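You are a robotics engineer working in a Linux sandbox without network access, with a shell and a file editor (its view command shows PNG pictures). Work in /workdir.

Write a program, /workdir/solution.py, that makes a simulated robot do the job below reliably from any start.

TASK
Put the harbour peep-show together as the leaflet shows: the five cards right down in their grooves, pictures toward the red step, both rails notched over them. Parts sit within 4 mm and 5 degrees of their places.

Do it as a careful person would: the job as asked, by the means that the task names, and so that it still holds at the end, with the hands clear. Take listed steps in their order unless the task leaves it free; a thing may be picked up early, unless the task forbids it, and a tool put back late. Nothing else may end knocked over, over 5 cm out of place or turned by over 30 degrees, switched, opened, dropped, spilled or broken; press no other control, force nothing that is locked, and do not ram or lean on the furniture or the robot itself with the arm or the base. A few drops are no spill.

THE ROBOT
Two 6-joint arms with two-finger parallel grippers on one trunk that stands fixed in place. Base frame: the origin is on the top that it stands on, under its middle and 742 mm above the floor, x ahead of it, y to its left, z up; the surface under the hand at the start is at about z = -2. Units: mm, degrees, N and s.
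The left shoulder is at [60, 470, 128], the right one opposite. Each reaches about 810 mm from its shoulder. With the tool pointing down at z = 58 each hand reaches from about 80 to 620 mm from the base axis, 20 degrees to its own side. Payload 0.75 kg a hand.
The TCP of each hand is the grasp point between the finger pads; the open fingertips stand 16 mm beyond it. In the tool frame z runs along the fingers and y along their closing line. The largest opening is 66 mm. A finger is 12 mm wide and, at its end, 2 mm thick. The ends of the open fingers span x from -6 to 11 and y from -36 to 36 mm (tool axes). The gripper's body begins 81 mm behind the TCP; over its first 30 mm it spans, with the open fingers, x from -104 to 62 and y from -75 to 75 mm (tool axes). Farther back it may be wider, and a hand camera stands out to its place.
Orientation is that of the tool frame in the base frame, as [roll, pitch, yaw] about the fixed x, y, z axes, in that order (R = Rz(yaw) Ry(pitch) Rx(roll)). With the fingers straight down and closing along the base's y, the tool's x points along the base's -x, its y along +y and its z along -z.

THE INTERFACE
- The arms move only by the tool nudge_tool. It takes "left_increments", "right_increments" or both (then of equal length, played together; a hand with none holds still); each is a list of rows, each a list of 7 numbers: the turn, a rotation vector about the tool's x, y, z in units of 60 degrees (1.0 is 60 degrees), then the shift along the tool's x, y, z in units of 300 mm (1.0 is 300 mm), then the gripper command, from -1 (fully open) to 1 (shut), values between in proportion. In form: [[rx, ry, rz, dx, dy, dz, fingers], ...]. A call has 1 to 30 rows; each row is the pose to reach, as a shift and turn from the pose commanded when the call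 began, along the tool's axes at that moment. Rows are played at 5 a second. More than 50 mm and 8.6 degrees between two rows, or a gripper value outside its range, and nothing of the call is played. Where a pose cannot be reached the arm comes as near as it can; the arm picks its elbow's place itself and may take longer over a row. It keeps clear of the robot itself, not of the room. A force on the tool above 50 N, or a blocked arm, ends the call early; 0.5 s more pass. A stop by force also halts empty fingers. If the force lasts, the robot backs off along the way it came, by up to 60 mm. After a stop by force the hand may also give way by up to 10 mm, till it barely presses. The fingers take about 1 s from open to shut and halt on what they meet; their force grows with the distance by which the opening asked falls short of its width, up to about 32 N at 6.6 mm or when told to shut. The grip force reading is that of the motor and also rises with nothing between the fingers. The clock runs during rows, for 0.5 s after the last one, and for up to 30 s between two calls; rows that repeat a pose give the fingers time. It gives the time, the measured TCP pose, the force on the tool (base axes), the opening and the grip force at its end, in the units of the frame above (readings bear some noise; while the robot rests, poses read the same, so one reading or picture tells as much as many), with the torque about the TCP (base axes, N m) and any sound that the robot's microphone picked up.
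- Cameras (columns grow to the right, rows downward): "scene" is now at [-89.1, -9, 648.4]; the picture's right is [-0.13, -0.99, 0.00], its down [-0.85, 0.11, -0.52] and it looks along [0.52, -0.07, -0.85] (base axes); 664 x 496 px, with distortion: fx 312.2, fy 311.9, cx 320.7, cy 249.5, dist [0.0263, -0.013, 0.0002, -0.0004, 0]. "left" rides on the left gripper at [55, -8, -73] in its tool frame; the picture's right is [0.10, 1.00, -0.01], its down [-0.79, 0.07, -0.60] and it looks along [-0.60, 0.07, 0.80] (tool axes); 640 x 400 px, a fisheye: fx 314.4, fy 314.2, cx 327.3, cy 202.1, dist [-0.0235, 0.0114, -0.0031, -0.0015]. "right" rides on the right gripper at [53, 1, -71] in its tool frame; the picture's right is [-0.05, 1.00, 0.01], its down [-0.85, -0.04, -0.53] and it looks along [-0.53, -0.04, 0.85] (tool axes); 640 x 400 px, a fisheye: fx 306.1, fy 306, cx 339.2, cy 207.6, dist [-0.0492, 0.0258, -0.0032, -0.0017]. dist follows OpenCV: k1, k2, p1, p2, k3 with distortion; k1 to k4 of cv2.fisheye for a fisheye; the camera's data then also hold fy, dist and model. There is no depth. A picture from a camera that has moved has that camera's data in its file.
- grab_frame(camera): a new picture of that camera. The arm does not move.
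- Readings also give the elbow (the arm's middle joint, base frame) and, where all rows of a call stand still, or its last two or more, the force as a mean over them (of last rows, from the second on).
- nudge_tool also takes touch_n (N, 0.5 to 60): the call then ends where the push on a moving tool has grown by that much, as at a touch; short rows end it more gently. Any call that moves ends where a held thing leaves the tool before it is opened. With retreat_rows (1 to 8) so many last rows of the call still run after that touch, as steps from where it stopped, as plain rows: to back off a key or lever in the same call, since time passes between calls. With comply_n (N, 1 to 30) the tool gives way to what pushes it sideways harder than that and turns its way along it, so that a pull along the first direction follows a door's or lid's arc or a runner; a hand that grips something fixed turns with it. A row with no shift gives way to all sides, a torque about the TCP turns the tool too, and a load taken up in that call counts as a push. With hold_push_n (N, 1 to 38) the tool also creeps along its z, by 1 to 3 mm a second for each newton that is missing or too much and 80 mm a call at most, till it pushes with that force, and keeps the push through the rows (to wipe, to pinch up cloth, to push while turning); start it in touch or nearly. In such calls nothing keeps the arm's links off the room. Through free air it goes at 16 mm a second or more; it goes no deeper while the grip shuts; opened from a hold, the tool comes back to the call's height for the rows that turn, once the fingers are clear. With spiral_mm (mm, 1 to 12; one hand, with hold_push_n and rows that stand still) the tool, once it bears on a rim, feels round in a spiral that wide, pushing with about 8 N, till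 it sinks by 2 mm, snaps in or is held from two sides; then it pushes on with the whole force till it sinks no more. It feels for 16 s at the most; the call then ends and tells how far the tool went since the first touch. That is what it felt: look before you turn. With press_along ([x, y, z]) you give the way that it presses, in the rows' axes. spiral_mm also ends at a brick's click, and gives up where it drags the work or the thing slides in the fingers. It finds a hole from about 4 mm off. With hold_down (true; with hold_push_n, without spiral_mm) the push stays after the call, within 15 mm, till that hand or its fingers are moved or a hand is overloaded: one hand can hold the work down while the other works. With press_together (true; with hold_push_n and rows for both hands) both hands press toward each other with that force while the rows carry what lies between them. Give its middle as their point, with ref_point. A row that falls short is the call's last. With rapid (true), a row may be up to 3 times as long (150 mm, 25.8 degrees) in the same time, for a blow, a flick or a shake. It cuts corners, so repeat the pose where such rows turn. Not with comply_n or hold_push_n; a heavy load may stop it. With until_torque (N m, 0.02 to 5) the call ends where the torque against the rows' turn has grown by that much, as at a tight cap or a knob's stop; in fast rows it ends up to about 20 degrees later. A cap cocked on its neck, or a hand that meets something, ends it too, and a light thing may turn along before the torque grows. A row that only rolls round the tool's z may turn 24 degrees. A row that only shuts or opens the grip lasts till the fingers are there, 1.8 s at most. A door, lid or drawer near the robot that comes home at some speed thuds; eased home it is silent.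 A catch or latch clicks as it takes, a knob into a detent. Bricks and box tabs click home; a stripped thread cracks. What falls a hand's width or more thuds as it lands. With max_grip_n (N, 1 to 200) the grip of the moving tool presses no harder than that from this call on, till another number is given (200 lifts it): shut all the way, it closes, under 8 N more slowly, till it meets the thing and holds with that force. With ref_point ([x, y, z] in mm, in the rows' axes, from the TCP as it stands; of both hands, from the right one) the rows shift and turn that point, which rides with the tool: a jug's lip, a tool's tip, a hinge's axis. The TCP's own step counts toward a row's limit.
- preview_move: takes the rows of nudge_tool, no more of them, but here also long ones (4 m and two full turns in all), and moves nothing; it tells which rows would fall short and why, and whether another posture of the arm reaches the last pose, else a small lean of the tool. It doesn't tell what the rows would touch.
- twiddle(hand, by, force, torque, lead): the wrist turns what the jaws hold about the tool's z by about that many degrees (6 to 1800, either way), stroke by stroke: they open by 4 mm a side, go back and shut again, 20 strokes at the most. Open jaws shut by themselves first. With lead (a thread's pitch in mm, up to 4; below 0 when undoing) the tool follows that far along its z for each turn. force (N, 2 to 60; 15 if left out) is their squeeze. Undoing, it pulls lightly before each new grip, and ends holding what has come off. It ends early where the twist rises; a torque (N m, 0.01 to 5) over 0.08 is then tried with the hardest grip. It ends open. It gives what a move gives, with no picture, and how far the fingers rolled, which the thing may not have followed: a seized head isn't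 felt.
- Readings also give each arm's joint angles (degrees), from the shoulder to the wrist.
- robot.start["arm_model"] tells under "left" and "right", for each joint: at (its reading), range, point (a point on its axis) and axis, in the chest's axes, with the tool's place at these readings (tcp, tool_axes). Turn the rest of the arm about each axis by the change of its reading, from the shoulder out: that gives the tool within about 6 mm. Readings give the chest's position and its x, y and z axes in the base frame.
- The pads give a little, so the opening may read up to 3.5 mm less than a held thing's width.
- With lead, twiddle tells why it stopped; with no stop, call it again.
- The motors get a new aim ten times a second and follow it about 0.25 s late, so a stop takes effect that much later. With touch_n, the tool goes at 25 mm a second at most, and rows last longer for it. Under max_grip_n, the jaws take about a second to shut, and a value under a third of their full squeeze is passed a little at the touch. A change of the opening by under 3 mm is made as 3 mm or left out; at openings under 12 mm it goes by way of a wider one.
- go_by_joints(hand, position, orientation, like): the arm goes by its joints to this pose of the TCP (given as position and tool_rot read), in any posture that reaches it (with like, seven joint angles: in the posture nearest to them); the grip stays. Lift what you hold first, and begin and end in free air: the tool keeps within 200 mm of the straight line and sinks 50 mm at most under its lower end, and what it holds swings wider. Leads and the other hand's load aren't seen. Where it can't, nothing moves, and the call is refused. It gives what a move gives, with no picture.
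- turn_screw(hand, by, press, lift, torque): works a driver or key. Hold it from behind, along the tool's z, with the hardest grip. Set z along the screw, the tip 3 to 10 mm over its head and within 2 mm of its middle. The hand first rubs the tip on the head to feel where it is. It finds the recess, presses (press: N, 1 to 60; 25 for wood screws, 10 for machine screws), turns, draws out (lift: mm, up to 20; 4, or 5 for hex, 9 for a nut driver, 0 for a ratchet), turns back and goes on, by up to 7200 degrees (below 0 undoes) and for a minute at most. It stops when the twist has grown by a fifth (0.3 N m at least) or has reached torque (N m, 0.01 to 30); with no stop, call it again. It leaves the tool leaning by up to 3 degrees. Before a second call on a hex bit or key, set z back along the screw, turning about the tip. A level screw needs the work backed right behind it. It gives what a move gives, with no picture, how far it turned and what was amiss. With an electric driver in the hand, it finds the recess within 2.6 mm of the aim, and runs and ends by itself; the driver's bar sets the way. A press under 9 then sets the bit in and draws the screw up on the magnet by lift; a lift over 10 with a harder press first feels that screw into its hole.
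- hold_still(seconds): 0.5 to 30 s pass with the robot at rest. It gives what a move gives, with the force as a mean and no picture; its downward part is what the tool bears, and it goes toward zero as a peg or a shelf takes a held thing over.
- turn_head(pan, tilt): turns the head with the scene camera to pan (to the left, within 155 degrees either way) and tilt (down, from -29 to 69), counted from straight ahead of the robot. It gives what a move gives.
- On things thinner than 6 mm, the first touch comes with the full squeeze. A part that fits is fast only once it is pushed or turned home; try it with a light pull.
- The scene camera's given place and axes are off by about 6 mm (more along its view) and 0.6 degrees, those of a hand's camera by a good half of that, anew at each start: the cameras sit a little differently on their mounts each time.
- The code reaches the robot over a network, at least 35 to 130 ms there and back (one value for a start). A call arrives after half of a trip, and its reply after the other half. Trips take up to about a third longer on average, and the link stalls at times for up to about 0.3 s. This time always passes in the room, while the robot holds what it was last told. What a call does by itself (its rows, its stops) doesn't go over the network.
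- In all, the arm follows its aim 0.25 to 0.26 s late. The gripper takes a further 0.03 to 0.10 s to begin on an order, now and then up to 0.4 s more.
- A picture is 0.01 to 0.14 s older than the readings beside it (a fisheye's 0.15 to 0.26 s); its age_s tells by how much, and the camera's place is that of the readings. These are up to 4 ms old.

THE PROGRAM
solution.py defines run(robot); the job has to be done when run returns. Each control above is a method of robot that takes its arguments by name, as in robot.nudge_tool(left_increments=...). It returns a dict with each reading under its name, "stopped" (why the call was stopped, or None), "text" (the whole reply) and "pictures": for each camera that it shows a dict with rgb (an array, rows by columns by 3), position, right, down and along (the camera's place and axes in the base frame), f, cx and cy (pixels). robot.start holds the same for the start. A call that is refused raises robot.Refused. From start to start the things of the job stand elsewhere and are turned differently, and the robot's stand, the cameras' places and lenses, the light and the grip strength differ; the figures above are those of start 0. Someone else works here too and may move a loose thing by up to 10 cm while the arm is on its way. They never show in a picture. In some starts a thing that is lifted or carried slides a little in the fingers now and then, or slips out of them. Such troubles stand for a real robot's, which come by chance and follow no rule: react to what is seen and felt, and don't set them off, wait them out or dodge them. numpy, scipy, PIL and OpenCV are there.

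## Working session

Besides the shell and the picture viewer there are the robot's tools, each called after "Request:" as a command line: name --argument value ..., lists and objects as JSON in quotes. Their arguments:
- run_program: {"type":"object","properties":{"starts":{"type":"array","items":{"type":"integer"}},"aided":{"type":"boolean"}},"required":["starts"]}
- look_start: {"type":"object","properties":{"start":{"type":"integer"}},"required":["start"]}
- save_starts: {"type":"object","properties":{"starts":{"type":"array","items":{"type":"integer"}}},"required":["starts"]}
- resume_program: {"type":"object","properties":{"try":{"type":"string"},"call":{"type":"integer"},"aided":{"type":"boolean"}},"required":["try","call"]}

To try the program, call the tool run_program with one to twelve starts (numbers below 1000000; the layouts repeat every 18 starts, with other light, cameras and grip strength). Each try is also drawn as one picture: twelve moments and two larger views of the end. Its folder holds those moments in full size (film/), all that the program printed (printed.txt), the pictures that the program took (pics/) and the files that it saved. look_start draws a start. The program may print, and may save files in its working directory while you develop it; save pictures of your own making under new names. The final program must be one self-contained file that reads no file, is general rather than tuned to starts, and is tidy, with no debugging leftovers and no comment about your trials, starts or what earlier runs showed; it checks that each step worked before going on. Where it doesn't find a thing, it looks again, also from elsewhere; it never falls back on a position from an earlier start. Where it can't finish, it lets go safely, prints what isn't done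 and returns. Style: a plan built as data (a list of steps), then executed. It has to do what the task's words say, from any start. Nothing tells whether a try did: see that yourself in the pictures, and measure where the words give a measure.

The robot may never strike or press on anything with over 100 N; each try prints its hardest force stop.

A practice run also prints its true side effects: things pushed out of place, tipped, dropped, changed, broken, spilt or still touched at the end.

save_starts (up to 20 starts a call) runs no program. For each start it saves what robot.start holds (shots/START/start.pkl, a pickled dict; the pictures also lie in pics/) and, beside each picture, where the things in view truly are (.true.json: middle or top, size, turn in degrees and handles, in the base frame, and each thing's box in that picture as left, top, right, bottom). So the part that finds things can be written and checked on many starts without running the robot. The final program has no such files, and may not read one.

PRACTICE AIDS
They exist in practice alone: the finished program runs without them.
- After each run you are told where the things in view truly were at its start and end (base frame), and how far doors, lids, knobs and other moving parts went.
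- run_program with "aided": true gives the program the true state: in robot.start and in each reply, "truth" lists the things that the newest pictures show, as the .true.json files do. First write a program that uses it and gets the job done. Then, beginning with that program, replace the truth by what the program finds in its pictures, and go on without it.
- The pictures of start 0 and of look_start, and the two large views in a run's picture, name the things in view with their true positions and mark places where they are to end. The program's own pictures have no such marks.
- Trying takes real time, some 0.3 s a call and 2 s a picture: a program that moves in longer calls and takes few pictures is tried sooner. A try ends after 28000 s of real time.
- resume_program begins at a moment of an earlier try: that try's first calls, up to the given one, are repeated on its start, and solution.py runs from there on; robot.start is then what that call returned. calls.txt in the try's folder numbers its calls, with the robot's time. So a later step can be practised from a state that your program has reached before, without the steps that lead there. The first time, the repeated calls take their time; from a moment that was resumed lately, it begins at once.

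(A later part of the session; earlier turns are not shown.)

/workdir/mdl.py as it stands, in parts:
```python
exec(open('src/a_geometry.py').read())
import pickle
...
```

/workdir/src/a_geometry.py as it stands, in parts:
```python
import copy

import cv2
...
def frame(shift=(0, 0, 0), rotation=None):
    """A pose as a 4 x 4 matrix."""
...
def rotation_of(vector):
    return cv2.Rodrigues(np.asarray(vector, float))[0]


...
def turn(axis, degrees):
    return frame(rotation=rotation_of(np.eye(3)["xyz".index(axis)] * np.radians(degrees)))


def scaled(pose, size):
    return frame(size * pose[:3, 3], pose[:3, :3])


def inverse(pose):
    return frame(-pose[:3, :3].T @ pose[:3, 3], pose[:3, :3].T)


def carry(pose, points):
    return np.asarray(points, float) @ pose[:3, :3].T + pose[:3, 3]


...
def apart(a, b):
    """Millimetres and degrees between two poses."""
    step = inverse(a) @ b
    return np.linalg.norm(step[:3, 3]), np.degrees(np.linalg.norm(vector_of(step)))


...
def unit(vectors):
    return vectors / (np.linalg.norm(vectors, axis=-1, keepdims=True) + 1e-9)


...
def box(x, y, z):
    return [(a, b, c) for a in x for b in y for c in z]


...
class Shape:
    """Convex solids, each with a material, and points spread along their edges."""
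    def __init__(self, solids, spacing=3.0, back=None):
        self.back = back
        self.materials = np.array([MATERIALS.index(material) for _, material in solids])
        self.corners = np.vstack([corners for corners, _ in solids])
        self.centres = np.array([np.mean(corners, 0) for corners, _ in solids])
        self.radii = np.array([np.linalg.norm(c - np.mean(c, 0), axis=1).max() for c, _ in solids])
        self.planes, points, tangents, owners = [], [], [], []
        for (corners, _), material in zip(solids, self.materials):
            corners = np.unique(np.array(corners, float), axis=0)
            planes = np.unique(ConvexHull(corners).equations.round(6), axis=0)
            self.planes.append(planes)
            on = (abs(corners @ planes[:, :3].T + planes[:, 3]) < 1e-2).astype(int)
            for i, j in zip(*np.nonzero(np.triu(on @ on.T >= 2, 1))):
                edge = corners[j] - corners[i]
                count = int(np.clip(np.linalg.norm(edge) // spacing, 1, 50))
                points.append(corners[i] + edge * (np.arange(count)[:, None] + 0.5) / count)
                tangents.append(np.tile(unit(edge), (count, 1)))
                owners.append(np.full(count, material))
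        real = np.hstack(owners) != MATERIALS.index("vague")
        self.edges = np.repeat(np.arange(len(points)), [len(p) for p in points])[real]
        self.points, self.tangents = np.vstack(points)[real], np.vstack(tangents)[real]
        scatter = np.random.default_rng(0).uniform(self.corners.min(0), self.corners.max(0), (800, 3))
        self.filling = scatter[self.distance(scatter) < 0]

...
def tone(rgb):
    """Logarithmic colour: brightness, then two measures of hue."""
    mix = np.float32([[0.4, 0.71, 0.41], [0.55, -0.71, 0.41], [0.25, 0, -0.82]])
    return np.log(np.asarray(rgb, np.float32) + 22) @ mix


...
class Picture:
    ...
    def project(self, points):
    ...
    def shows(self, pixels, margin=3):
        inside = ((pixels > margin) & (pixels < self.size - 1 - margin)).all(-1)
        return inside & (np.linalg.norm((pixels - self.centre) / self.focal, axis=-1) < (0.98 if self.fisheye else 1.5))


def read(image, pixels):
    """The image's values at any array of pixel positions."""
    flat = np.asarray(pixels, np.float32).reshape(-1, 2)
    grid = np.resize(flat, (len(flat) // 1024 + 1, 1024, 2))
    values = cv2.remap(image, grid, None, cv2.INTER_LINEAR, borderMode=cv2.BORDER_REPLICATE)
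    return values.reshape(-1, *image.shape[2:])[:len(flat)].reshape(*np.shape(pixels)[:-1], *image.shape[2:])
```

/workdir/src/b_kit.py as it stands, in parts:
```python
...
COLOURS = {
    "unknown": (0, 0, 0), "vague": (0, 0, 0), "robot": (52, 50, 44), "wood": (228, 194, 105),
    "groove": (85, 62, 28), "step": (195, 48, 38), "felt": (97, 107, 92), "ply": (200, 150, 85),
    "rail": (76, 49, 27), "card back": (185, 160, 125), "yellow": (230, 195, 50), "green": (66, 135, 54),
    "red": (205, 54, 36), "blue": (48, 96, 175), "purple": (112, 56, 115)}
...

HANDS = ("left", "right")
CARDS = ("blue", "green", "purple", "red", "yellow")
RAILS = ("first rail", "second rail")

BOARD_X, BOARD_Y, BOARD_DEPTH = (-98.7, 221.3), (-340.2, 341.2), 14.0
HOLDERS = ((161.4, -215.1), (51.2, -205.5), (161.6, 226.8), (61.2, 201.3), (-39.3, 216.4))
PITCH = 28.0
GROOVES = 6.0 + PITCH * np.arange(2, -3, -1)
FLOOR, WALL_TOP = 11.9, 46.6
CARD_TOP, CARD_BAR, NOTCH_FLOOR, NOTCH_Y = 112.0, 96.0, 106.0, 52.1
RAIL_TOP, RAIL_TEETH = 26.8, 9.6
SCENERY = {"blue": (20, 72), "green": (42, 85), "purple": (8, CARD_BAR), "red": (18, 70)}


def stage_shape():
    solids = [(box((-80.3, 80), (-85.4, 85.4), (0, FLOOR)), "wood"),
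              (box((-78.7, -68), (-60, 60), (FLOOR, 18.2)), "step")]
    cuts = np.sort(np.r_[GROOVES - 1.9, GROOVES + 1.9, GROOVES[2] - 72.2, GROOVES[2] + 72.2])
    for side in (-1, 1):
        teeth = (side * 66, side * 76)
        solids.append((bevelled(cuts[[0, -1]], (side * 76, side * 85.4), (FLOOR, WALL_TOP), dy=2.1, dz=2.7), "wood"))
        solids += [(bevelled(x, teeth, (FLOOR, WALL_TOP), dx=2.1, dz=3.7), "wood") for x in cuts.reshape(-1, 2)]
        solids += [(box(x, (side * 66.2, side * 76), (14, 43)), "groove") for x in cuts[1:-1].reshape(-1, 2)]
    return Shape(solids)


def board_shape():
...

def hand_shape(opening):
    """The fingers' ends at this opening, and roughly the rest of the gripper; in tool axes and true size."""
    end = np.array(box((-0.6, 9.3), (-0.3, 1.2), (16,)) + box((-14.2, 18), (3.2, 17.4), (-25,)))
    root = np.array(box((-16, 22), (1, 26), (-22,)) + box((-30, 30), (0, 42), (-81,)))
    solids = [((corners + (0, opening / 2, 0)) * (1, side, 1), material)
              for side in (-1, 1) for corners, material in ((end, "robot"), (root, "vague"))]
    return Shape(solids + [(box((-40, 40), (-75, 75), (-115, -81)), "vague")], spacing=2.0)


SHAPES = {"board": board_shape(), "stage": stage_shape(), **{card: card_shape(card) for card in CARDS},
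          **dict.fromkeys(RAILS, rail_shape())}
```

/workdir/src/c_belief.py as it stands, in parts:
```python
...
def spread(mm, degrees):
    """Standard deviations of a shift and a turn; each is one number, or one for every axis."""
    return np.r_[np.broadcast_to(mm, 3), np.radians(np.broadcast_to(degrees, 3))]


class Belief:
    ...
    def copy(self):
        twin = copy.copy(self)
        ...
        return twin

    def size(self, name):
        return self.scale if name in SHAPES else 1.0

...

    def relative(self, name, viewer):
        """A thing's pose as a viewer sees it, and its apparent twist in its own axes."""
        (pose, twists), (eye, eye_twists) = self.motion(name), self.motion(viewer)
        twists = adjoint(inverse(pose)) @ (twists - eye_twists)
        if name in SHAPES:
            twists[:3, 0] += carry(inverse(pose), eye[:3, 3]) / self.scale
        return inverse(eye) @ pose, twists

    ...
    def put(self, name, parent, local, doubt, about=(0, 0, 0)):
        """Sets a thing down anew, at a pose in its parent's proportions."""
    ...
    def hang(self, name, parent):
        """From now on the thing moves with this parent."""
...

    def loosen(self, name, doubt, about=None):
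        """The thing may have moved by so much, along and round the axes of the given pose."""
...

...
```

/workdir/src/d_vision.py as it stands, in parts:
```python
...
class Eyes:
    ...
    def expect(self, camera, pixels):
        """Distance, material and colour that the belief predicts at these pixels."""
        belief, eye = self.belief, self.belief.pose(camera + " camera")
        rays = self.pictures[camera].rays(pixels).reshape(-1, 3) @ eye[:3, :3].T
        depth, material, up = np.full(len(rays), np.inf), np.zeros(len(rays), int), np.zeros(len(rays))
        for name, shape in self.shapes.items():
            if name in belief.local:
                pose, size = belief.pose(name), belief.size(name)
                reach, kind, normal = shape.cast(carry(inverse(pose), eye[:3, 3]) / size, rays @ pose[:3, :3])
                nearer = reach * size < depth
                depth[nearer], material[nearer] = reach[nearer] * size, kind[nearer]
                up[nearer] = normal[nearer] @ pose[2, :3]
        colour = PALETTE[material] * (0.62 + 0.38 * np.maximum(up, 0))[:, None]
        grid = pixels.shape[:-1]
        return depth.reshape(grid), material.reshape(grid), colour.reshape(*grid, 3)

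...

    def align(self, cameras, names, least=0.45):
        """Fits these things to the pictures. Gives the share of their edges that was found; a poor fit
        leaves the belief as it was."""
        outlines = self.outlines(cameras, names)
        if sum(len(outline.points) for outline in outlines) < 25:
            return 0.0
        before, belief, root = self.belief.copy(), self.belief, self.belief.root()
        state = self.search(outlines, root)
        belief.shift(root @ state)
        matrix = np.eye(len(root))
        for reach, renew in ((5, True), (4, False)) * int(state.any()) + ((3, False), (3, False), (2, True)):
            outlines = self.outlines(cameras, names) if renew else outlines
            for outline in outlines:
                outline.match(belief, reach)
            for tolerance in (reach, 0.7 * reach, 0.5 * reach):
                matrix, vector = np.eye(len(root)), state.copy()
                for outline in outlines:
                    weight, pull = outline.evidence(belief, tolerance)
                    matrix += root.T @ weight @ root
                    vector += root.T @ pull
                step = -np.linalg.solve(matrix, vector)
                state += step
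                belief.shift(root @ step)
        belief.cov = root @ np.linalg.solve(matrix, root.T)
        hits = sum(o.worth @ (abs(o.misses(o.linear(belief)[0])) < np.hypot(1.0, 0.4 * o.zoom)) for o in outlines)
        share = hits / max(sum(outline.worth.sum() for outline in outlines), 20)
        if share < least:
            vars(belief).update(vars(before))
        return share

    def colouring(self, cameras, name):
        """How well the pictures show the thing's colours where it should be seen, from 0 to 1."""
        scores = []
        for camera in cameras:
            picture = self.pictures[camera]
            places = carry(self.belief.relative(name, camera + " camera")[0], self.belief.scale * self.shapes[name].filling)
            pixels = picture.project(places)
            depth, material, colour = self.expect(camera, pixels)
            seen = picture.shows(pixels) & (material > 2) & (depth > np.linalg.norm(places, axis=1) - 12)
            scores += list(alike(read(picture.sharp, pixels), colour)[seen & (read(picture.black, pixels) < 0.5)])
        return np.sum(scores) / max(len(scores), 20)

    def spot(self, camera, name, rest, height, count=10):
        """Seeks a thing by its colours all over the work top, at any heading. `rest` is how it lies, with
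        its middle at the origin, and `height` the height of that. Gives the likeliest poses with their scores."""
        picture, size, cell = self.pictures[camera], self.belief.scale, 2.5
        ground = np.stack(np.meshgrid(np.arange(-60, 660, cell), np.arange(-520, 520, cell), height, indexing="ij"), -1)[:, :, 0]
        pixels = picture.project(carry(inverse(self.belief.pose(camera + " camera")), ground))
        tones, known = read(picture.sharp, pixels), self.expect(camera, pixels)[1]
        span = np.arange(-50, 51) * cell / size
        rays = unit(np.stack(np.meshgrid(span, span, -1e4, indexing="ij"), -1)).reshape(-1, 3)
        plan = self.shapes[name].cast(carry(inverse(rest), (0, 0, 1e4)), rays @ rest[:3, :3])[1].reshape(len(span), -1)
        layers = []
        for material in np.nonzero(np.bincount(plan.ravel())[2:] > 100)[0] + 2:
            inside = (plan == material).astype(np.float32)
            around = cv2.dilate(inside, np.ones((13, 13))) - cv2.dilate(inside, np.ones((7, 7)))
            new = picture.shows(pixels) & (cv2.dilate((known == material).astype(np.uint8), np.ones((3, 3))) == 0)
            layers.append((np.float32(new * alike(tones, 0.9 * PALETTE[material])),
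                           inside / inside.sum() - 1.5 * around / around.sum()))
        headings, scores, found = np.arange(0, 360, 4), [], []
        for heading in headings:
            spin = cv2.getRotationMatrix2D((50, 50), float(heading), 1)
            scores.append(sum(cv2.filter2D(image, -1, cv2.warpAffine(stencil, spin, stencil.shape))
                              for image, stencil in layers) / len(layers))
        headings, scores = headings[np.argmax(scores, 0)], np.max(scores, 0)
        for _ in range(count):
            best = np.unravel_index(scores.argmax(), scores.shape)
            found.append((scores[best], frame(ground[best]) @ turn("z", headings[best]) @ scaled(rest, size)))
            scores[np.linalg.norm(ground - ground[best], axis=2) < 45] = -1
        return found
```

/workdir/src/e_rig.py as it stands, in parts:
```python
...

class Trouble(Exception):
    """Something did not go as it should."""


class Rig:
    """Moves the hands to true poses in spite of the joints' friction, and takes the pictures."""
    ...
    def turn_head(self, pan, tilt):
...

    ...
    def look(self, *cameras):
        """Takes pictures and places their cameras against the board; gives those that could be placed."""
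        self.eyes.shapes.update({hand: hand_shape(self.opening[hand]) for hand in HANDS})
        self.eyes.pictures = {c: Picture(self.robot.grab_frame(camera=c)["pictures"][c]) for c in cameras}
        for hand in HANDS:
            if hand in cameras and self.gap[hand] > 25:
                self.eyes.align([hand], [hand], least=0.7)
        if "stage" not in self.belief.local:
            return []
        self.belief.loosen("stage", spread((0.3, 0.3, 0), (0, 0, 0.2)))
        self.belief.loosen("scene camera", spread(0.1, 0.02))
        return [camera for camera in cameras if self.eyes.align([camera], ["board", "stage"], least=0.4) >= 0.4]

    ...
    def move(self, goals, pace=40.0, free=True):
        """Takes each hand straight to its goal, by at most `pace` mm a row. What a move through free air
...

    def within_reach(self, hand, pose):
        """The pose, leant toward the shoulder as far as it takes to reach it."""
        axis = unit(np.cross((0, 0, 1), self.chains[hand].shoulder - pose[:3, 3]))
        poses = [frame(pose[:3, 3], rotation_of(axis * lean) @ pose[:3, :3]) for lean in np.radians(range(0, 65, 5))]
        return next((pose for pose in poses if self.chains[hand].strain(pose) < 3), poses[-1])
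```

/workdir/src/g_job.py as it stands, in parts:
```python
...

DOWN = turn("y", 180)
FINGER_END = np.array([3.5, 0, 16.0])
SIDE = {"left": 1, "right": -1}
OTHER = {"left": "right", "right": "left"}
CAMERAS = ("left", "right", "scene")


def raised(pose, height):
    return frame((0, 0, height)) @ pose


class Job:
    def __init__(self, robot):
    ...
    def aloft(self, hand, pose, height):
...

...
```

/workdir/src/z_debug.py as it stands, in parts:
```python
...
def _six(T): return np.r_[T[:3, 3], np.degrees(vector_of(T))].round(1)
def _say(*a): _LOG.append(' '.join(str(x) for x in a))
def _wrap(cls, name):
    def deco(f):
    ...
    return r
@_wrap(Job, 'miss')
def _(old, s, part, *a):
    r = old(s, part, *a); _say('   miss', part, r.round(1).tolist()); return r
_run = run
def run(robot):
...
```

View /workdir/v/a.png

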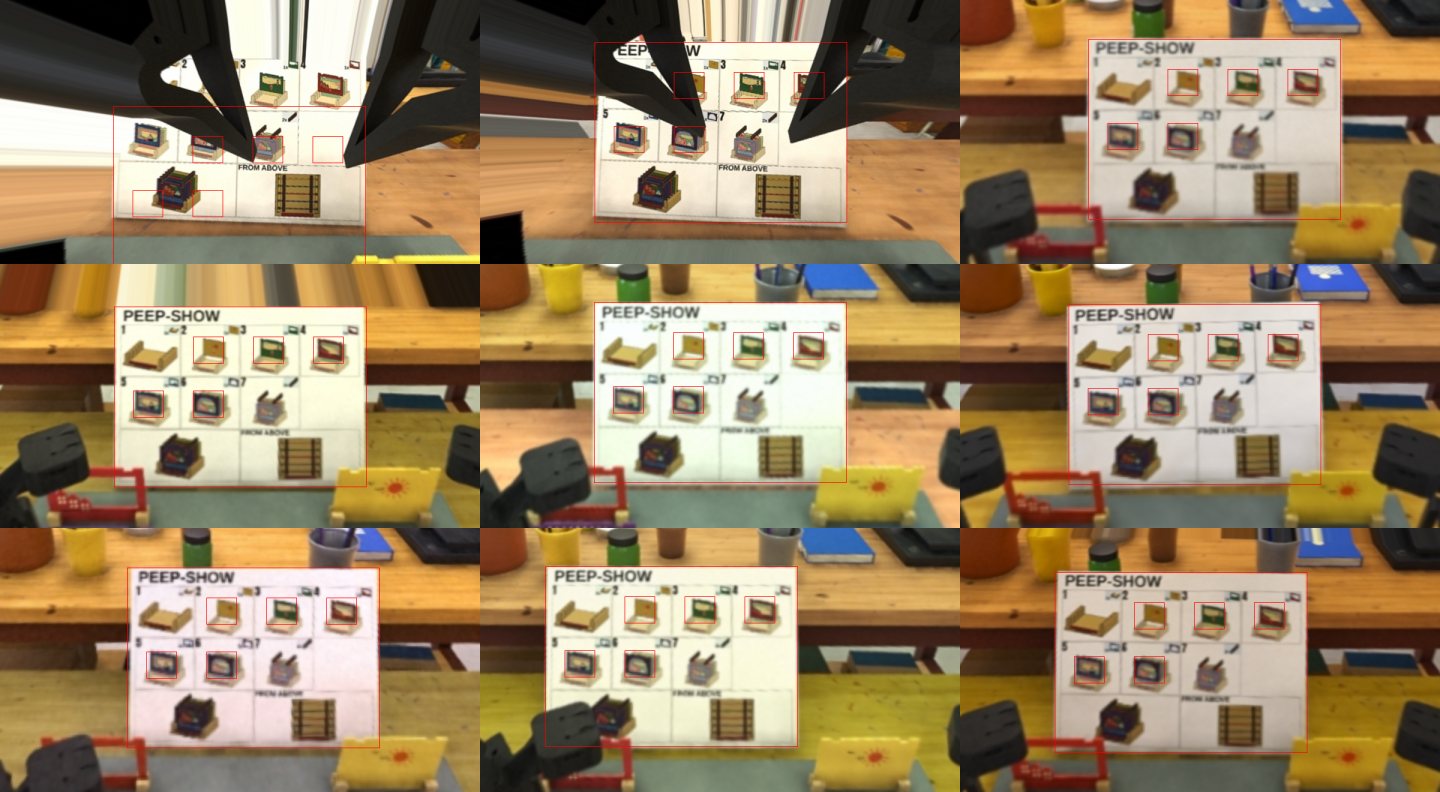

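```bash
cd /workdir && cp -r src src_v1 && python3 - <<'E'
import re
def sub(path, old, new, count=1):
    s=open(path).read(); assert old in s, (path, old); open(path,'w').write(s.replace(old,new,count))
sub('src/a_geometry.py','import copy\n','''"""Puts the harbour peep-show together: five cards into the stage's grooves, then two rails over them.

The parts are known by their shapes. Their edges are matched to the cameras' pictures, which tells where
they are and how far the arms' readings are off. The steps are listed in PLAN, at the end of the file.
"""
import copy
from collections import namedtuple
from functools import lru_cache
from itertools import combinations, product
''')
sub('src/a_geometry.py','def scaled(','''def raised(pose, height):
    return frame((0, 0, height)) @ pose


def scaled(''')
sub('src/a_geometry.py','''        self.centres = np.array(''','''        self.middle = (self.corners.min(0) + self.corners.max(0)) / 2
        self.centres = np.array(''')
sub('src/b_kit.py','''HANDS = ("left", "right")
''','''HANDS = ("left", "right")
CAMERAS = (*HANDS, "scene")
SIDE, OTHER = {"left": 1, "right": -1}, {"left": "right", "right": "left"}
''')
sub('src/b_kit.py','''"red": (18, 70)}
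''','''"red": (18, 70)}

# The leaflet: the plane behind the board in which it is sought, its height and width, and the middles of
# the five pictures that each add a card, from its upper left corner.
EASEL = frame((305, 0, 118)) @ turn("y", 28)
SHEET = (300, 420)
PANELS = ((72, 157), (72, 257), (72, 357), (162, 57), (162, 157))

# Where a part goes on its owner, how far it sinks in there, and how much farther the hand may aim to press it home.
Seat = namedtuple("Seat", "owner pose depth press")
GROOVE_SEATS = [Seat("stage", frame((x, 0, FLOOR)), WALL_TOP - FLOOR, 1.0) for x in GROOVES]
HOLDER_SEATS = [Seat("board", frame((x, y, 0)), 23.6, 0.0) for x, y in HOLDERS]
RAIL_SEATS = {side: Seat("stage", frame((GROOVES[2], sign * NOTCH_Y, FLOOR + NOTCH_FLOOR - RAIL_TEETH)) @ turn("z", 90),
                         CARD_TOP - NOTCH_FLOOR + RAIL_TEETH, 3.0) for side, sign in SIDE.items()}
''')
s=open('src/b_kit.py').read()
a=s.index('def hand_shape'); b=s.index('SHAPES = ')
s=s[:a]+'''def finger_solids(opening):
    """The ends and the roots of the fingers, in tool axes and true size."""
    end = np.array(box((-0.6, 9.3), (-0.3, 1.2), (16,)) + box((-14.2, 18), (3.2, 17.4), (-25,)))
    root = np.array(box((-16, 22), (1, 26), (-22,)) + box((-30, 30), (0, 42), (-81,)))
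    return [((corners + (0, opening / 2, 0)) * (1, side, 1), material)
            for side in (-1, 1) for corners, material in ((end, "robot"), (root, "vague"))]


def hand_shape(opening):
    """A gripper as the cameras see it."""
    return Shape(finger_solids(opening) + [(box((-40, 40), (-75, 75), (-115, -81)), "vague")], spacing=2.0)


@lru_cache(maxsize=None)
def hand_bulk(opening):
    """The room that a gripper and its camera take up."""
    body = [box((-104, 62), (-75, 75), (-200, -81)), box((35, 75), (-25, 25), (-100, -62))]
    return Shape([(corners, "robot") for corners in body + [c for c, _ in finger_solids(opening)]], spacing=8.0)


'''+s[b:]
open('src/b_kit.py','w').write(s)
sub('src/c_belief.py','''    def size(self, name):''','''    def become(self, other):
        vars(self).update(vars(other.copy()))

    def knows(self, name):
        return name in self.local

    def forget(self, name):
        self.local.pop(name, None)
        self.parent.pop(name, None)

    def load(self, hand):
        """The part that a hand holds, if any."""
        return next((part for part in CARDS + RAILS if self.parent.get(part) == hand), None)

    def size(self, name):''')
s=open('src/d_vision.py').read()
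s=s.replace("if name in belief.local:","if belief.knows(name):").replace("vars(belief).update(vars(before))","belief.become(before)")
s=s.replace("def align(self, cameras, names, least=0.45):","def align(self, cameras, names, least=0.0):")
s=s.replace('''    def colouring(self, cameras, name):
        """How well the pictures show the thing's colours where it should be seen, from 0 to 1."""
        scores = []
''','''    def suppose(self, name, pose):
        """Takes the thing to be at this pose; one that is not known yet is taken to rest on the board."""
        if not self.belief.knows(name):
            self.belief.put(name, "board", np.eye(4), spread(0, 0))
        self.belief.local[name] = inverse(self.belief.pose(self.belief.parent[name])) @ pose

    def recognise(self, cameras, name, guesses, about, least, enough=0.88):
        """Fits one guess after another till one is good enough, and keeps the best. `about` is the place on
        the thing that their doubts refer to. Tells whether the thing was found."""
        belief = self.belief
        start = best = belief.copy()
        for guess in guesses:
            belief.become(start)
            self.suppose(name, guess.pose)
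            belief.loosen(name, guess.doubt, guess.pose @ about)
            score = self.align(cameras, [name]) - guess.handicap
            if score > least:
                least, best = score, belief.copy()
            if score > enough:
                break
        belief.become(best)
        return best is not start

    def colouring(self, cameras, name, pose):
        """How well the pictures show the thing's colours at this pose, from 0 to 1."""
        before, scores = self.belief.copy(), []
        self.suppose(name, pose)
''')
s=s.replace('''        return np.sum(scores) / max(len(scores), 20)''','''        self.belief.become(before)
        return np.sum(scores) / max(len(scores), 20)''')
s=s.replace("rest, height, count=10):","rest, height, count):").replace("Gives the likeliest poses with their scores.","Gives the likeliest poses.")
s=s.replace("np.arange(-60, 660, cell), np.arange(-520, 520, cell)","np.arange(-60, 600, cell), np.arange(-480, 480, cell)")
s=s.replace("found.append((scores[best], frame(ground[best]) @ turn(\"z\", headings[best]) @ scaled(rest, size)))","found.append(frame(ground[best]) @ turn(\"z\", headings[best]) @ scaled(rest, size))")
s=s.rstrip('\n')+'''

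    def sheet(self, camera, guess, slack):
        """Seeks the white leaflet in the plane of a pose, so many millimetres up and sideways. Gives its pose
        and its picture at one pixel a millimetre, or nothing."""
        picture, half = self.pictures[camera], np.array(SHEET) // 2 + slack
        up, left = np.meshgrid(np.arange(half[0], -half[0], -1), np.arange(half[1], -half[1], -1), indexing="ij")
        plane = inverse(self.belief.pose(camera + " camera")) @ guess
        pixels = picture.project(carry(plane, np.stack([0 * up, left, up], -1)))
        rgb, seen = read(picture.rgb, pixels), picture.shows(pixels) & (read(picture.black, pixels) < 0.5)
        paper = seen & (rgb.min(2) > 0.68 * rgb.max(2)) & (rgb.max(2) > 110)
        fits = cv2.matchTemplate(np.float32(paper - 0.4 * seen), np.ones(SHEET, np.float32), cv2.TM_CCORR)
        row, column = np.unravel_index(fits.argmax(), fits.shape)
        window = np.s_[row:row + SHEET[0], column:column + SHEET[1]]
        if paper[window].mean() < 0.4:
            return None, None
        return guess @ frame((0, slack[1] - column, slack[0] - row)), np.where(seen[..., None], rgb, np.nan)[window]


def card_order(sheet):
    """The cards that the leaflet's pictures add, by their darkest ink, and how clearly they are told apart."""
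    inks = []
    for row, column in PANELS:
        pixels = sheet[row - 26:row + 26, column - 30:column + 30].reshape(-1, 3)
        pixels = pixels[~np.isnan(pixels[:, 0])]
        if len(pixels) < 2000:
            return None, 0.0
        tones = tone(pixels[np.argsort(pixels.min(1))])[:, 1:]
        inks.append(tones[:400].mean(0) - tones[-400:].mean(0))
    hues = tone([COLOURS[card] for card in CARDS])[:, 1:]
    order = linear_sum_assignment(-np.array(inks) @ hues.T)[1]
    margin = min((inks[i] - inks[j]) @ unit(hues[order[i]] - hues[order[j]]) for i, j in combinations(range(5), 2))
    return [CARDS[index] for index in order], margin
'''
open('src/d_vision.py','w').write(s)

s=open('src/e_rig.py').read()
s=s.replace('''class Trouble(Exception):''','''DOWN = turn("y", 180)
FINGER_END = np.array([3.5, 0, 16.0])


class Trouble(Exception):''')
s=s.replace('''        if "stage" not in self.belief.local:''','''        if not self.belief.knows("stage"):''')
s=s.replace('least=0.4) >= 0.4]','least=0.5) >= 0.5]')
a=s.index('    def within_reach')
s=s[:a]+'''    def aloft(self, hand, pose, height=20.0):
        """The pose, raised till the fingers and their load are so far above the finished peep-show, and leant
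        toward the shoulder as far as it takes to reach it."""
        belief, part = self.belief, self.belief.load(hand)
        points = carry(belief.local[part], belief.scale * SHAPES[part].corners) if part else [FINGER_END]
        height += belief.scale * (RAIL_SEATS["left"].pose[2, 3] + RAIL_TOP)
        height += belief.pose("board")[2, 3] if belief.knows("board") else BOARD_DEPTH
        axis = unit(np.cross((0, 0, 1), self.chains[hand].shoulder - pose[:3, 3]))
        for lean in np.radians(range(0, 65, 5)):
            leant = frame(pose[:3, 3], rotation_of(axis * lean) @ pose[:3, :3])
            leant = raised(leant, height - carry(leant, points)[:, 2].min())
            if self.chains[hand].strain(leant) < 3:
                return leant
        raise Trouble(f"a place is out of the {hand} hand's reach")

    def lookout(self, hand, y=0.0):
        """Where a hand waits, with its camera on the stage."""
        pose = self.belief.pose("stage", (GROOVES[2], y, 0)) @ turn("z", -65 * SIDE[hand])
        return self.aloft(hand, pose @ frame((-210, 0, 0)) @ turn("y", -25) @ DOWN, 35)

    def stand_back(self):
        """Takes both hands to their lookouts, and opens those that are empty."""
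        self.gap.update({hand: 66 for hand in HANDS if not self.belief.load(hand)})
        self.move({hand: self.lookout(hand) for hand in HANDS})
'''
open('src/e_rig.py','w').write(s)
E
rm src/g_job.py
cat > src/f_scout.py <<'E'
# ---------------------------------------------------------------- finding things

Guess = namedtuple("Guess", "pose doubt handicap")


def rolled(rail, size, degrees):
    """A rail's pose after a turn round its long axis."""
    middle = frame(size * SHAPES[RAILS[0]].middle)
    return rail @ middle @ turn("y", degrees) @ inverse(middle)


class Scout:
    """Finds the stage, the leaflet and the parts, and keeps track of them."""

    IN_HAND = (spread((1, 0.1, 1), (0.15, 1.5, 0.15)), spread((4, 0.3, 4), (1, 6, 1)), spread((14, 0.5, 8), (2, 18, 2)))
    AT_REST = (spread(0.8, 0.8), spread(4, 4), spread((3, 25, 3), 2), spread(12, 10))

    def __init__(self, rig):
        self.rig, self.belief, self.eyes = rig, rig.belief, rig.eyes

    def viewpoints(self):
        """Looks from where the hands are, then from one place after another."""
        rig = self.rig
        yield rig.look(*CAMERAS)
        for x, y in ((400, 280), (220, 250), (260, 140), (430, 140)):
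            rig.move({hand: rig.aloft(hand, frame((x, side * y, 0)) @ turn("z", -30 * side) @ DOWN, 110)
                      for hand, side in SIDE.items()})
            yield rig.look(*CAMERAS)

    def find_stage(self):
        rig, belief, eyes = self.rig, self.belief, self.eyes
        for name in SHAPES:
            if belief.parent.get(name) not in HANDS:
                belief.forget(name)
        rig.turn_head(0, 58)
        for _ in self.viewpoints():
            for pose in eyes.spot("scene", "stage", frame((0, 0, -18)), 25, count=4):
                belief.put("board", None, pose, spread((9, 7, 6), (0.1, 0.1, 2.5)))
                belief.put("stage", "board", np.eye(4), spread((0.6, 0.6, 0.1), (0.05, 0.05, 0.4)))
                if eyes.align(["scene"], ["board", "stage"], least=0.55) >= 0.55:
                    rig.stand_back()
                    if len(rig.look(*CAMERAS)) < len(CAMERAS):
                        raise Trouble("the cameras do not agree on the stage")
                    return
            belief.forget("stage")
            belief.forget("board")
        raise Trouble("the stage is not in sight")

    def read_leaflet(self):
        """Gives the cards in the order in which the leaflet puts them in, from the back to the front."""
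        rig, eyes = self.rig, self.eyes
        for _ in self.viewpoints():
            pose = eyes.sheet("scene", self.belief.pose("board") @ EASEL, (70, 220))[0]
            if pose is not None:
                break
        else:
            raise Trouble("the leaflet is not in sight")
        for hand in sorted(HANDS, key=lambda hand: -SIDE[hand] * pose[1, 3]):
            view = frame(carry(pose, (0, 0, 15))) @ turn("z", -20 * SIDE[hand]) @ turn("y", -52) @ DOWN
            rig.move({hand: view @ frame((0, 0, -230)), OTHER[hand]: rig.lookout(OTHER[hand], -60 * SIDE[hand])})
            rig.look(hand)
            sheet = eyes.sheet(hand, pose, (35, 35))[1]
            order, margin = (None, 0.0) if sheet is None else card_order(sheet)
            rig.stand_back()
            if margin > 0.06:
                return order
        raise Trouble("the leaflet cannot be made out")

    def locate(self, part, fresh=True):
        """Seeks a part wherever it can be; unless the pictures have to be fresh, in the newest ones first."""
        self.belief.forget(part)
        seek = self.seek_card if part in CARDS else self.seek_rail
        if not fresh and seek(part, list(self.eyes.pictures)):
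            return
        if not any(seek(part, cameras) for cameras in self.viewpoints()):
            raise Trouble(f"the {part} is not in sight")

    def vacant(self, poses):
        """Those of the poses where no part is known to be."""
        taken = [self.belief.pose(part) for part in CARDS + RAILS if self.belief.knows(part)]
        return [pose for pose in poses if all(apart(pose, other)[0] > 12 for other in taken)]

    def seek_card(self, card, cameras):
        poses = self.vacant([self.belief.place(seat) @ turn("z", way) for seat in HOLDER_SEATS + GROOVE_SEATS for way in (0, 180)])
        poses.sort(key=lambda pose: -self.eyes.colouring(cameras, card, pose))
        guesses = [Guess(pose, spread((0.5, slide, 0.5), (0.3, 2, 0.3)), 0) for slide in (3, 20) for pose in poses[:3]]
        return self.eyes.recognise(cameras, card, guesses, np.eye(4), least=0.6, enough=0.75)

    def seek_rail(self, rail, cameras):
        belief, middle = self.belief, SHAPES[rail].middle
        guesses = [Guess(pose, spread(3, 3), 0) for pose in self.vacant(map(belief.place, RAIL_SEATS.values()))]
        for camera in reversed(cameras):
            for pose in self.vacant(self.eyes.spot(camera, rail, frame(-middle), belief.pose("board")[2, 3] + 8, count=5)):
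                guesses += [Guess(rolled(pose, belief.scale, roll), spread(6, 5), 0) for roll in (0, 90)]
            if self.eyes.recognise(cameras, rail, guesses, frame(middle), least=0.65, enough=0.8):
                return belief.pose(rail)[2, 3] > belief.pose("stage", (0, 0, CARD_BAR))[2, 3] or self.examine(rail)
            guesses = []
        return False

    def examine(self, rail):
        """Looks at a rail from near by and from the side, to see which way its teeth point."""
        rig, belief, middle = self.rig, self.belief, SHAPES[rail].middle
        pose = belief.pose(rail, middle)
        hand = "left" if pose[1, 3] > 0 else "right"
        heading = frame(pose[:3, 3]) @ turn("z", np.degrees(np.arctan2(pose[1, 1], pose[0, 1])))
        views = [heading @ frame((0, aside, 0)) @ turn("z", way) @ DOWN for aside in (-110, 110) for way in (0, 180)]
        view = min(views, key=lambda view: rig.chains[hand].strain(raised(view, 160)) + abs(view[0, 3] - 260) / 100)
        rig.move({hand: rig.aloft(hand, view), OTHER[hand]: rig.lookout(OTHER[hand], -60 * SIDE[hand])})
        cameras = rig.look(*CAMERAS)
        for doubt in (spread(5, 5), spread(2, 2)):
            poses = [rolled(belief.pose(rail), belief.scale, roll) for roll in (0, 90, 180, 270)]
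            guesses = [Guess(pose, doubt, 0.05 * (pose[2, 2] < -0.7)) for pose in poses]
            if not self.eyes.recognise(cameras, rail, guesses, frame(middle), least=0.65, enough=1):
                belief.forget(rail)
                return False
        return True

    def track(self, part, cameras):
        """Fits a part to the newest pictures, with more and more room to have moved; tells whether it is there."""
        belief = self.belief
        held = belief.parent[part] in HANDS
        about = inverse(belief.local[part]) if held else frame(SHAPES[part].middle)
        guesses = [Guess(belief.pose(part), doubt, 0.03 * i) for i, doubt in enumerate(self.IN_HAND if held else self.AT_REST)]
        return self.eyes.recognise(cameras, part, guesses, about, least=0.55)
E
cat > src/g_grips.py <<'E'
# ---------------------------------------------------------------- choosing grips

# The tool's pose in the part's axes, the width between the pads, how far they open beforehand, and how
# ill the grip suits seating the part and passing it to the other hand.
Grip = namedtuple("Grip", "pose width gap seating passing")
IMPOSSIBLE, HANDOVER = 100.0, 25.0


def pinch(spot, lean, way, beyond):
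    """A tool that comes down on a spot and closes along its x, with the fingers ending so far beyond it."""
    return spot @ turn("x", lean) @ turn("z", way) @ DOWN @ frame((0, 0, beyond) - FINGER_END)


def grips(part, size):
    for way, (room, tight) in product((-90, 90), ((30, 0.0), (15, 0.6))):
        if part in CARDS:
            for lean in range(-40, 41, 10):
                pose = pinch(frame((0, 0, size * CARD_TOP - 9)), lean, way, 13)
                yield Grip(pose, 3, 3 + room, tight + (lean / 25) ** 2, IMPOSSIBLE)
            continue
        for roll, y, lean in product((0, 90, 180, 270), (-42, -14, 14, 42), range(-30, 31, 15)):
            high, wide = size * np.array((12, RAIL_TOP) if roll % 180 else (RAIL_TOP, 12))
            spot = frame((0, size * y, size * RAIL_TOP / 2)) @ turn("y", roll)
            spot = spot @ frame((0, 0, max(high / 2 - 11, 5.5 + abs(lean) / 14 - high / 2)))
            outer = abs(y) > PITCH
            yield Grip(pinch(spot, lean, way, 4), wide, round(wide) + room,
                       tight + (lean / 20) ** 2 + 2 * outer + IMPOSSIBLE * (roll > 0),
                       tight + (lean / 20 + np.sign(y)) ** 2 + 2 * (not outer))


def cheapest(options):
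    return min(options, key=lambda option: option[0])


class Planner:
    """Weighs grips by the arms' reach and by the room round the gripper, for one part and its seat."""

    def __init__(self, rig, part, seat):
        self.belief, self.chains, self.part, self.seat = rig.belief, rig.chains, part, seat
        others = [name for name in SHAPES if name != part and self.belief.knows(name)]
        mast = [(45 * np.cos(angle), 45 * np.sin(angle), z) for angle in np.arange(0, 6.3, 0.5) for z in range(0, 400, 20)]
        self.obstacles = np.vstack([mast] + [carry(self.belief.pose(name), self.belief.scale * SHAPES[name].points)
                                             for name in others])

    @staticmethod
    def crowding(pose, gap, points, wanted):
        room = hand_bulk(gap).distance(carry(inverse(pose), points)).min()
        return IMPOSSIBLE if room < 0 else 5 * max(1 - room / wanted, 0) ** 2

    def cost(self, hand, pose, gap, lift):
        """How awkward it is to come down to this pose from so far above."""
        if pose[2, 2] > -0.64:
            return IMPOSSIBLE
        strain = max(self.chains[hand].strain(pose), self.chains[hand].strain(raised(pose, lift)))
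        return strain if strain >= IMPOSSIBLE else strain + self.crowding(pose, gap, self.obstacles, 8)

    def seating(self, hand, hold):
        """The cost of seating the part with this hold, and the tool's pose then."""
        ends = [goal @ hold for goal in self.belief.goals(self.part, self.seat)]
        return cheapest((self.cost(hand, end, release_gap(self.part), self.seat.depth + 20), end) for end in ends)

    def choose(self, hands, taking):
        """The best hand and grip, and the part's pose for it; `taking` gives the cost of a grip and that pose."""
        options = []
        for hand, grip in product(hands, grips(self.part, self.belief.scale)):
            cost, pose = taking(hand, grip)
            if cost < IMPOSSIBLE:
                seating = grip.seating + (self.seating(hand, grip.pose)[0] if grip.seating < IMPOSSIBLE else 0)
                cost += min(seating, HANDOVER + grip.passing)
            options.append((cost, hand, grip, pose))
        if cheapest(options)[0] >= IMPOSSIBLE:
            raise Trouble(f"there is no way to take the {self.part}")
        return cheapest(options)[1:]

    def pick(self):
        pose = self.belief.pose(self.part)

        def taking(hand, grip):
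            return self.cost(hand, pose @ grip.pose, grip.gap, 40) + max(0, -SIDE[hand] * pose[1, 3]) / 50, pose

        return self.choose(HANDS, taking)

    def handover(self):
        giver, hold = self.belief.parent[self.part], inverse(self.belief.local[self.part])
        body, meeting = carry(hold, hand_bulk(45).points), frame((320, 0, self.belief.pose("board")[2, 3] + 200))

        def taking(taker, grip):
            tools = {giver: hold, taker: grip.pose}
            left, right = (tools[hand][:3, 2] for hand in HANDS)
            crowding = self.crowding(grip.pose, grip.gap, body, 40)
            if crowding >= IMPOSSIBLE or abs(left @ right) > 0.95:
                return IMPOSSIBLE, None
            y, z = unit(right - left), -unit(left + right)
            pose = meeting @ frame(rotation=[np.cross(y, z), y, z])
            return crowding + sum(self.chains[hand].strain(pose @ tool) for hand, tool in tools.items()), pose

        return self.choose([OTHER[giver]], taking)


def release_gap(part):
    return 16 if part in CARDS else 28
E
cat > src/h_job.py <<'E'
# ---------------------------------------------------------------- handling the parts

class Job:
    """The steps of the plan. Each starts from what is known now, so that it can be tried again."""

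    def __init__(self, robot):
        self.rig = Rig(robot)
        self.belief, self.scout = self.rig.belief, Scout(self.rig)
        self.order = None

    def goal(self, part, seat):
        pose = self.belief.pose(part)
        return min(self.belief.goals(part, seat), key=lambda goal: apart(goal, pose)[1])

    def miss(self, part, seat):
        """How far the two ends of the part's lower edge are from their places."""
        ends = np.array([(0, -66, 0), (0, 66, 0)])
        return carry(inverse(self.goal(part, seat)) @ self.belief.pose(part), ends) - ends

    def seated(self, part, seat):
        at_rest = self.belief.knows(part) and self.belief.parent[part] not in HANDS
        return at_rest and abs(self.miss(part, seat)).max() < 2.5

    def watch(self, part, cameras=CAMERAS):
        self.rig.look(*cameras)
        if not self.scout.track(part, cameras):
            if self.belief.parent[part] not in HANDS:
                self.belief.forget(part)
            raise Trouble(f"the {part} is not where it was")

    def take(self, part, hand, grip):
        """Closes in on a part under the cameras' eyes, and shuts the fingers on it."""
        rig, belief = self.rig, self.belief
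        for distance in (60, 30):
            for _ in range(3):
                goal = belief.pose(part) @ grip.pose
                rig.move({hand: goal @ frame((0, 0, -distance))})
                self.watch(part, (hand, "scene") if belief.parent[part] not in HANDS else CAMERAS)
                if max(apart(goal, belief.pose(part) @ grip.pose)) < 6:
                    break
        rig.move({hand: belief.pose(part) @ grip.pose}, pace=15, free=False)
        rig.grip(hand, 0)
        if not max(grip.width - 4, 0.7) < rig.opening[hand] < grip.width + 3:
            rig.grip(hand, grip.gap)
            raise Trouble(f"the fingers missed the {part}")
        self.clamp(part, hand)

    def clamp(self, part, hand):
        """Notes that the part now sits flat and midway between the pads."""
        belief = self.belief
        local = inverse(belief.pose(hand)) @ belief.pose(part)
        axis = abs(local[1, :3]).argmax()
        local = frame(rotation=rotation_of(np.cross(local[:3, axis] * np.sign(local[1, axis]), (0, 1, 0)))) @ local
        local[1, 3] -= carry(local, belief.scale * SHAPES[part].middle)[1]
        belief.put(part, hand, local, spread(0, 0))
        belief.loosen(part, spread((1, 0.7, 1), (0.7, 1, 0.7)), belief.pose(hand))

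    def pick(self, part, seat):
        rig, belief = self.rig, self.belief
        hand, grip, pose = Planner(rig, part, seat).pick()
        rig.gap.update({hand: grip.gap, OTHER[hand]: 66})
        rig.move({hand: rig.aloft(hand, pose @ grip.pose @ frame((0, 0, -60)), 30),
                  OTHER[hand]: rig.lookout(OTHER[hand], seat.pose[1, 3])})
        self.take(part, hand, grip)
        self.lift(hand)

    def lift(self, hand):
        """Draws the hand straight up, and on till it is above everything."""
        rig, belief = self.rig, self.belief
        if rig.aloft(hand, belief.pose(hand))[2, 3] > belief.pose(hand)[2, 3] + 5:
            rig.move({hand: raised(belief.pose(hand), 40)}, pace=20, free=False)
        if rig.aloft(hand, belief.pose(hand))[2, 3] > belief.pose(hand)[2, 3] + 5:
            rig.move({hand: rig.aloft(hand, belief.pose(hand))})

    def pass_on(self, part, seat):
        """Gives the part to the other hand, which takes it by other faces."""
        rig, belief = self.rig, self.belief
        giver, hold, back = belief.parent[part], inverse(belief.local[part]), frame((0, 0, -80))
        taker, grip, meeting = Planner(rig, part, seat).handover()
        rig.gap[taker] = grip.gap
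        rig.move({taker: frame((0, 40 * SIDE[taker], 0)) @ meeting @ grip.pose @ back,
                  giver: frame((0, 40 * SIDE[giver], 0)) @ meeting @ hold @ back})
        rig.move({giver: meeting @ hold})
        self.watch(part)
        self.take(part, taker, grip)
        rig.grip(giver, rig.opening[giver] + 20)
        rig.move({giver: belief.pose(giver) @ back}, pace=25, free=False)
        rig.move({giver: frame((0, 80 * SIDE[giver], 0)) @ belief.pose(giver)})

    def bring(self, part, seat, offset, **how):
        """Takes the held part to so far from its seat."""
        goal = self.goal(part, seat) @ frame(offset) @ inverse(self.belief.local[part])
        self.rig.move({self.belief.parent[part]: goal}, **how)

    def lower(self, part, seat, end, aside=(0, 0)):
        """Lowers the part by short steps to this height, or till it stays behind; gives its higher end's height."""
        start = max(self.miss(part, seat)[:, 2].mean(), end)
        for height in np.linspace(start, end, int((start - end) / 4) + 2)[1:]:
            self.bring(part, seat, (*aside, height), pace=8, free=False)
            if self.miss(part, seat)[:, 2].mean() > height + 3.5:
                break
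        self.watch(part)
        return self.miss(part, seat)[:, 2].max()

    def insert(self, part, seat):
        """Lines the held part up over its seat, and eases it home."""
        rig, belief = self.rig, self.belief
        hand, depth = belief.parent[part], belief.scale * seat.depth
        rig.gap[OTHER[hand]] = 66
        end = Planner(rig, part, seat).seating(hand, inverse(belief.local[part]))[1]
        rig.move({hand: rig.aloft(hand, end), OTHER[hand]: rig.lookout(OTHER[hand], np.clip(seat.pose[1, 3], -55, 55))})
        self.bring(part, seat, (0, 0, depth + 20), pace=25)
        self.watch(part)
        for height, tolerance in ((9, 0.7), (5, 0.8), (4, 0.9), (3, 1.2), (6, 1.2), (3, 1.6)):
            self.bring(part, seat, (0, 0, depth + height), pace=8)
            self.watch(part)
            if abs(self.miss(part, seat)[:, :2]).max() < tolerance:
                break
        else:
            raise Trouble(f"the {part} does not line up with its seat")
        if self.lower(part, seat, depth - 8) > depth - 3:
            raise Trouble(f"the {part} caught on the rim of its seat")
        if not any(self.lower(part, seat, -seat.press, aside) < 1.8
                   for aside in ((0, 0), (1.5, 0), (-1.5, 0), (0, 1.5), (0, -1.5))):
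            raise Trouble(f"the {part} does not go right down")

    def release(self, part, seat):
        rig, belief = self.rig, self.belief
        hand = belief.parent[part]
        belief.hang(part, seat.owner)
        rig.grip(hand, release_gap(part))
        rig.move({hand: raised(belief.pose(hand), 50)}, pace=20, free=False)
        self.watch(part)
        rig.stand_back()

    def fit(self, part, seat):
        """Gets a part into its seat from wherever it is."""
        belief = self.belief
        if not belief.knows(part):
            self.scout.locate(part)
        if self.seated(part, seat):
            return
        if belief.parent[part] not in HANDS:
            self.pick(part, seat)
        for _ in range(3 * (part in RAILS)):
            if Planner(self.rig, part, seat).seating(belief.parent[part], inverse(belief.local[part]))[0] < HANDOVER:
                break
            self.pass_on(part, seat)
        self.insert(part, seat)
        self.release(part, seat)
        if not self.seated(part, seat):
            raise Trouble(f"the {part} did not stay in its seat")

    # ------------------------------------------------------------ the steps

    def find_stage(self):
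        self.scout.find_stage()

    def find_cards(self):
        self.rig.look(*CAMERAS)
        for card in CARDS:
            self.scout.locate(card, fresh=False)

    def read_leaflet(self):
        self.order = self.scout.read_leaflet()

    def fit_card(self, number):
        self.fit(self.order[number], GROOVE_SEATS[number])

    def review(self, parts):
        """Looks at these parts anew."""
        cameras = self.rig.look(*CAMERAS)
        lost = [part for part in parts if not (self.belief.knows(part) and self.scout.track(part, cameras))]
        for part in lost:
            if self.belief.parent.get(part) not in HANDS:
                self.scout.locate(part)

    def find_rails(self):
        for rail in RAILS:
            if not self.belief.knows(rail):
                self.scout.locate(rail)

    def fit_rail(self, side):
        """Uses the rail that is already there or in hand, or else the one that is easier to bring."""
        belief, seat = self.belief, RAIL_SEATS[side]
        self.find_rails()
        free = [rail for rail in RAILS if not self.seated(rail, RAIL_SEATS[OTHER[side]])]
        self.fit(max(free, key=lambda rail: belief.pose(rail)[2, 3] + 20 * belief.pose(rail)[2, 2]), seat)

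    def check_rails(self):
        self.review(RAILS)
        for side in RAIL_SEATS:
            self.fit_rail(side)

    # ------------------------------------------------------------ after a mishap

    def recover(self):
        """Takes the hands clear, and makes sure of what they hold and of where the stage is."""
        rig, belief = self.rig, self.belief
        for hand in HANDS:
            if belief.load(hand) and rig.opening[hand] < 0.7:
                belief.forget(belief.load(hand))
            if not belief.load(hand) and rig.gap[hand] == 0:
                rig.grip(hand, rig.opening[hand] + 14)
            self.lift(hand)
        if belief.knows("stage"):
            rig.stand_back()
            if len(rig.look(*CAMERAS)) < 2:
                self.find_stage()

    def put_away(self):
        """Leaves nothing in the hands: a card goes into a holder, a rail onto the board."""
        rig, belief = self.rig, self.belief
        for hand, side in SIDE.items():
            part = belief.load(hand)
            if part in CARDS:
                seats = [seat for seat in HOLDER_SEATS if self.scout.vacant([belief.place(seat)])]
                self.fit(part, max(seats, key=lambda seat: side * seat.pose[1, 3]))
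            elif part in RAILS:
                pose = belief.pose("board", (106, 210 * side, 0)) @ turn("z", -90 * side) @ DOWN
                lowest = carry(pose @ belief.local[part], belief.scale * SHAPES[part].corners)[:, 2].min()
                rig.move({hand: rig.aloft(hand, pose)})
                rig.move({hand: raised(pose, pose[2, 3] - lowest + 1)}, pace=15, free=False)
                belief.forget(part)
                rig.grip(hand, rig.opening[hand] + 14)
                self.lift(hand)
E
cat > src/i_plan.py <<'E'
# ---------------------------------------------------------------- the plan

Step = namedtuple("Step", "text action arguments", defaults=[()])
ATTEMPTS = 5
PLAN = [
    Step("find the stage", Job.find_stage),
    Step("find the cards", Job.find_cards),
    Step("read the leaflet", Job.read_leaflet),
    *(Step(f"put card {number + 1} into its groove", Job.fit_card, (number,)) for number in range(len(CARDS))),
    Step("find the rails", Job.find_rails),
    Step("notch the right rail over the cards", Job.fit_rail, ("right",)),
    Step("notch the left rail over the cards", Job.fit_rail, ("left",)),
    Step("check that both rails still sit", Job.check_rails),
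]


def attempt(job, step, times):
    """Tries a step till it works, and takes the hands clear after each failure; tells whether it worked."""
    mishaps = (Trouble, job.rig.robot.Refused)
    for _ in range(times):
        try:
            step.action(job, *step.arguments)
            return True
        except mishaps as trouble:
            print(f"Could not {step.text}: {trouble}.")
        try:
            job.recover()
        except mishaps as trouble:
            print(f"Could not take the hands clear: {trouble}.")
    return False


def run(robot):
    job = Job(robot)
    for number, step in enumerate(PLAN):
        if not attempt(job, step, ATTEMPTS):
            attempt(job, Step("put down what is held", Job.put_away), 2)
            print("Not done: " + "; ".join(left.text for left in PLAN[number:]) + ".")
            return
    print("The peep-show is together.")
E
python3 - <<'E'
def sub(path, old, new, count=1):
    s=open(path).read(); assert old in s, (path, old); open(path,'w').write(s.replace(old,new,count))
sub('/workdir/src/c_belief.py','''    def relative(self, name, viewer):''','''    def place(self, seat):
        return self.pose(seat.owner) @ scaled(seat.pose, self.scale)

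    def goals(self, part, seat):
        """The poses in which a part sits right; a rail fits either way round."""
        return [self.place(seat) @ turn("z", way) for way in ((0, 180) if part in RAILS else (0,))]

    def relative(self, name, viewer):''')
s=open('/workdir/src/z_debug.py').read()
a=s.index("@_wrap(Job, 'miss')"); b=s.index('_run = run')
s=s[:a]+'''@_wrap(Job, 'insert')
def _(old, s, part, seat):
    s._seat = (part, seat); _say('INSERT', part); old(s, part, seat)
@_wrap(Job, 'release')
def _(old, s, part, seat):
    old(s, part, seat); print(part[:3], *abs(s.miss(part, seat)).max(0).round(1), end='; ')
@_wrap(Job, 'watch')
def _(old, s, part, *a):
    old(s, part, *a)
    if getattr(s, '_seat', [0])[0] == part: _say('   miss', part, s.miss(*s._seat).round(1).tolist())
@_wrap(Planner, 'choose')
def _(old, s, *a):
    r = old(s, *a); _say('CHOOSE', s.part, r[0], _six(r[1].pose), np.round(r[1][1:], 1), _six(r[2])); return r
_co = card_order
def card_order(sheet):
    r = _co(sheet); _say('LEAFLET', r); cv2.imwrite('sheet.png', np.nan_to_num(sheet)[..., ::-1])
    if r[0] != ['yellow', 'green', 'red', 'blue', 'purple'] or r[1] < .12: print('LEAFLET', r)
    return r
_print = print
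def print(*a, **k): _print(*a, **k); _say('PRINT', *a)
'''+s[b:]
open('/workdir/src/z_debug.py','w').write(s)
E
./build.sh
```

```text
1484 solution.py
```

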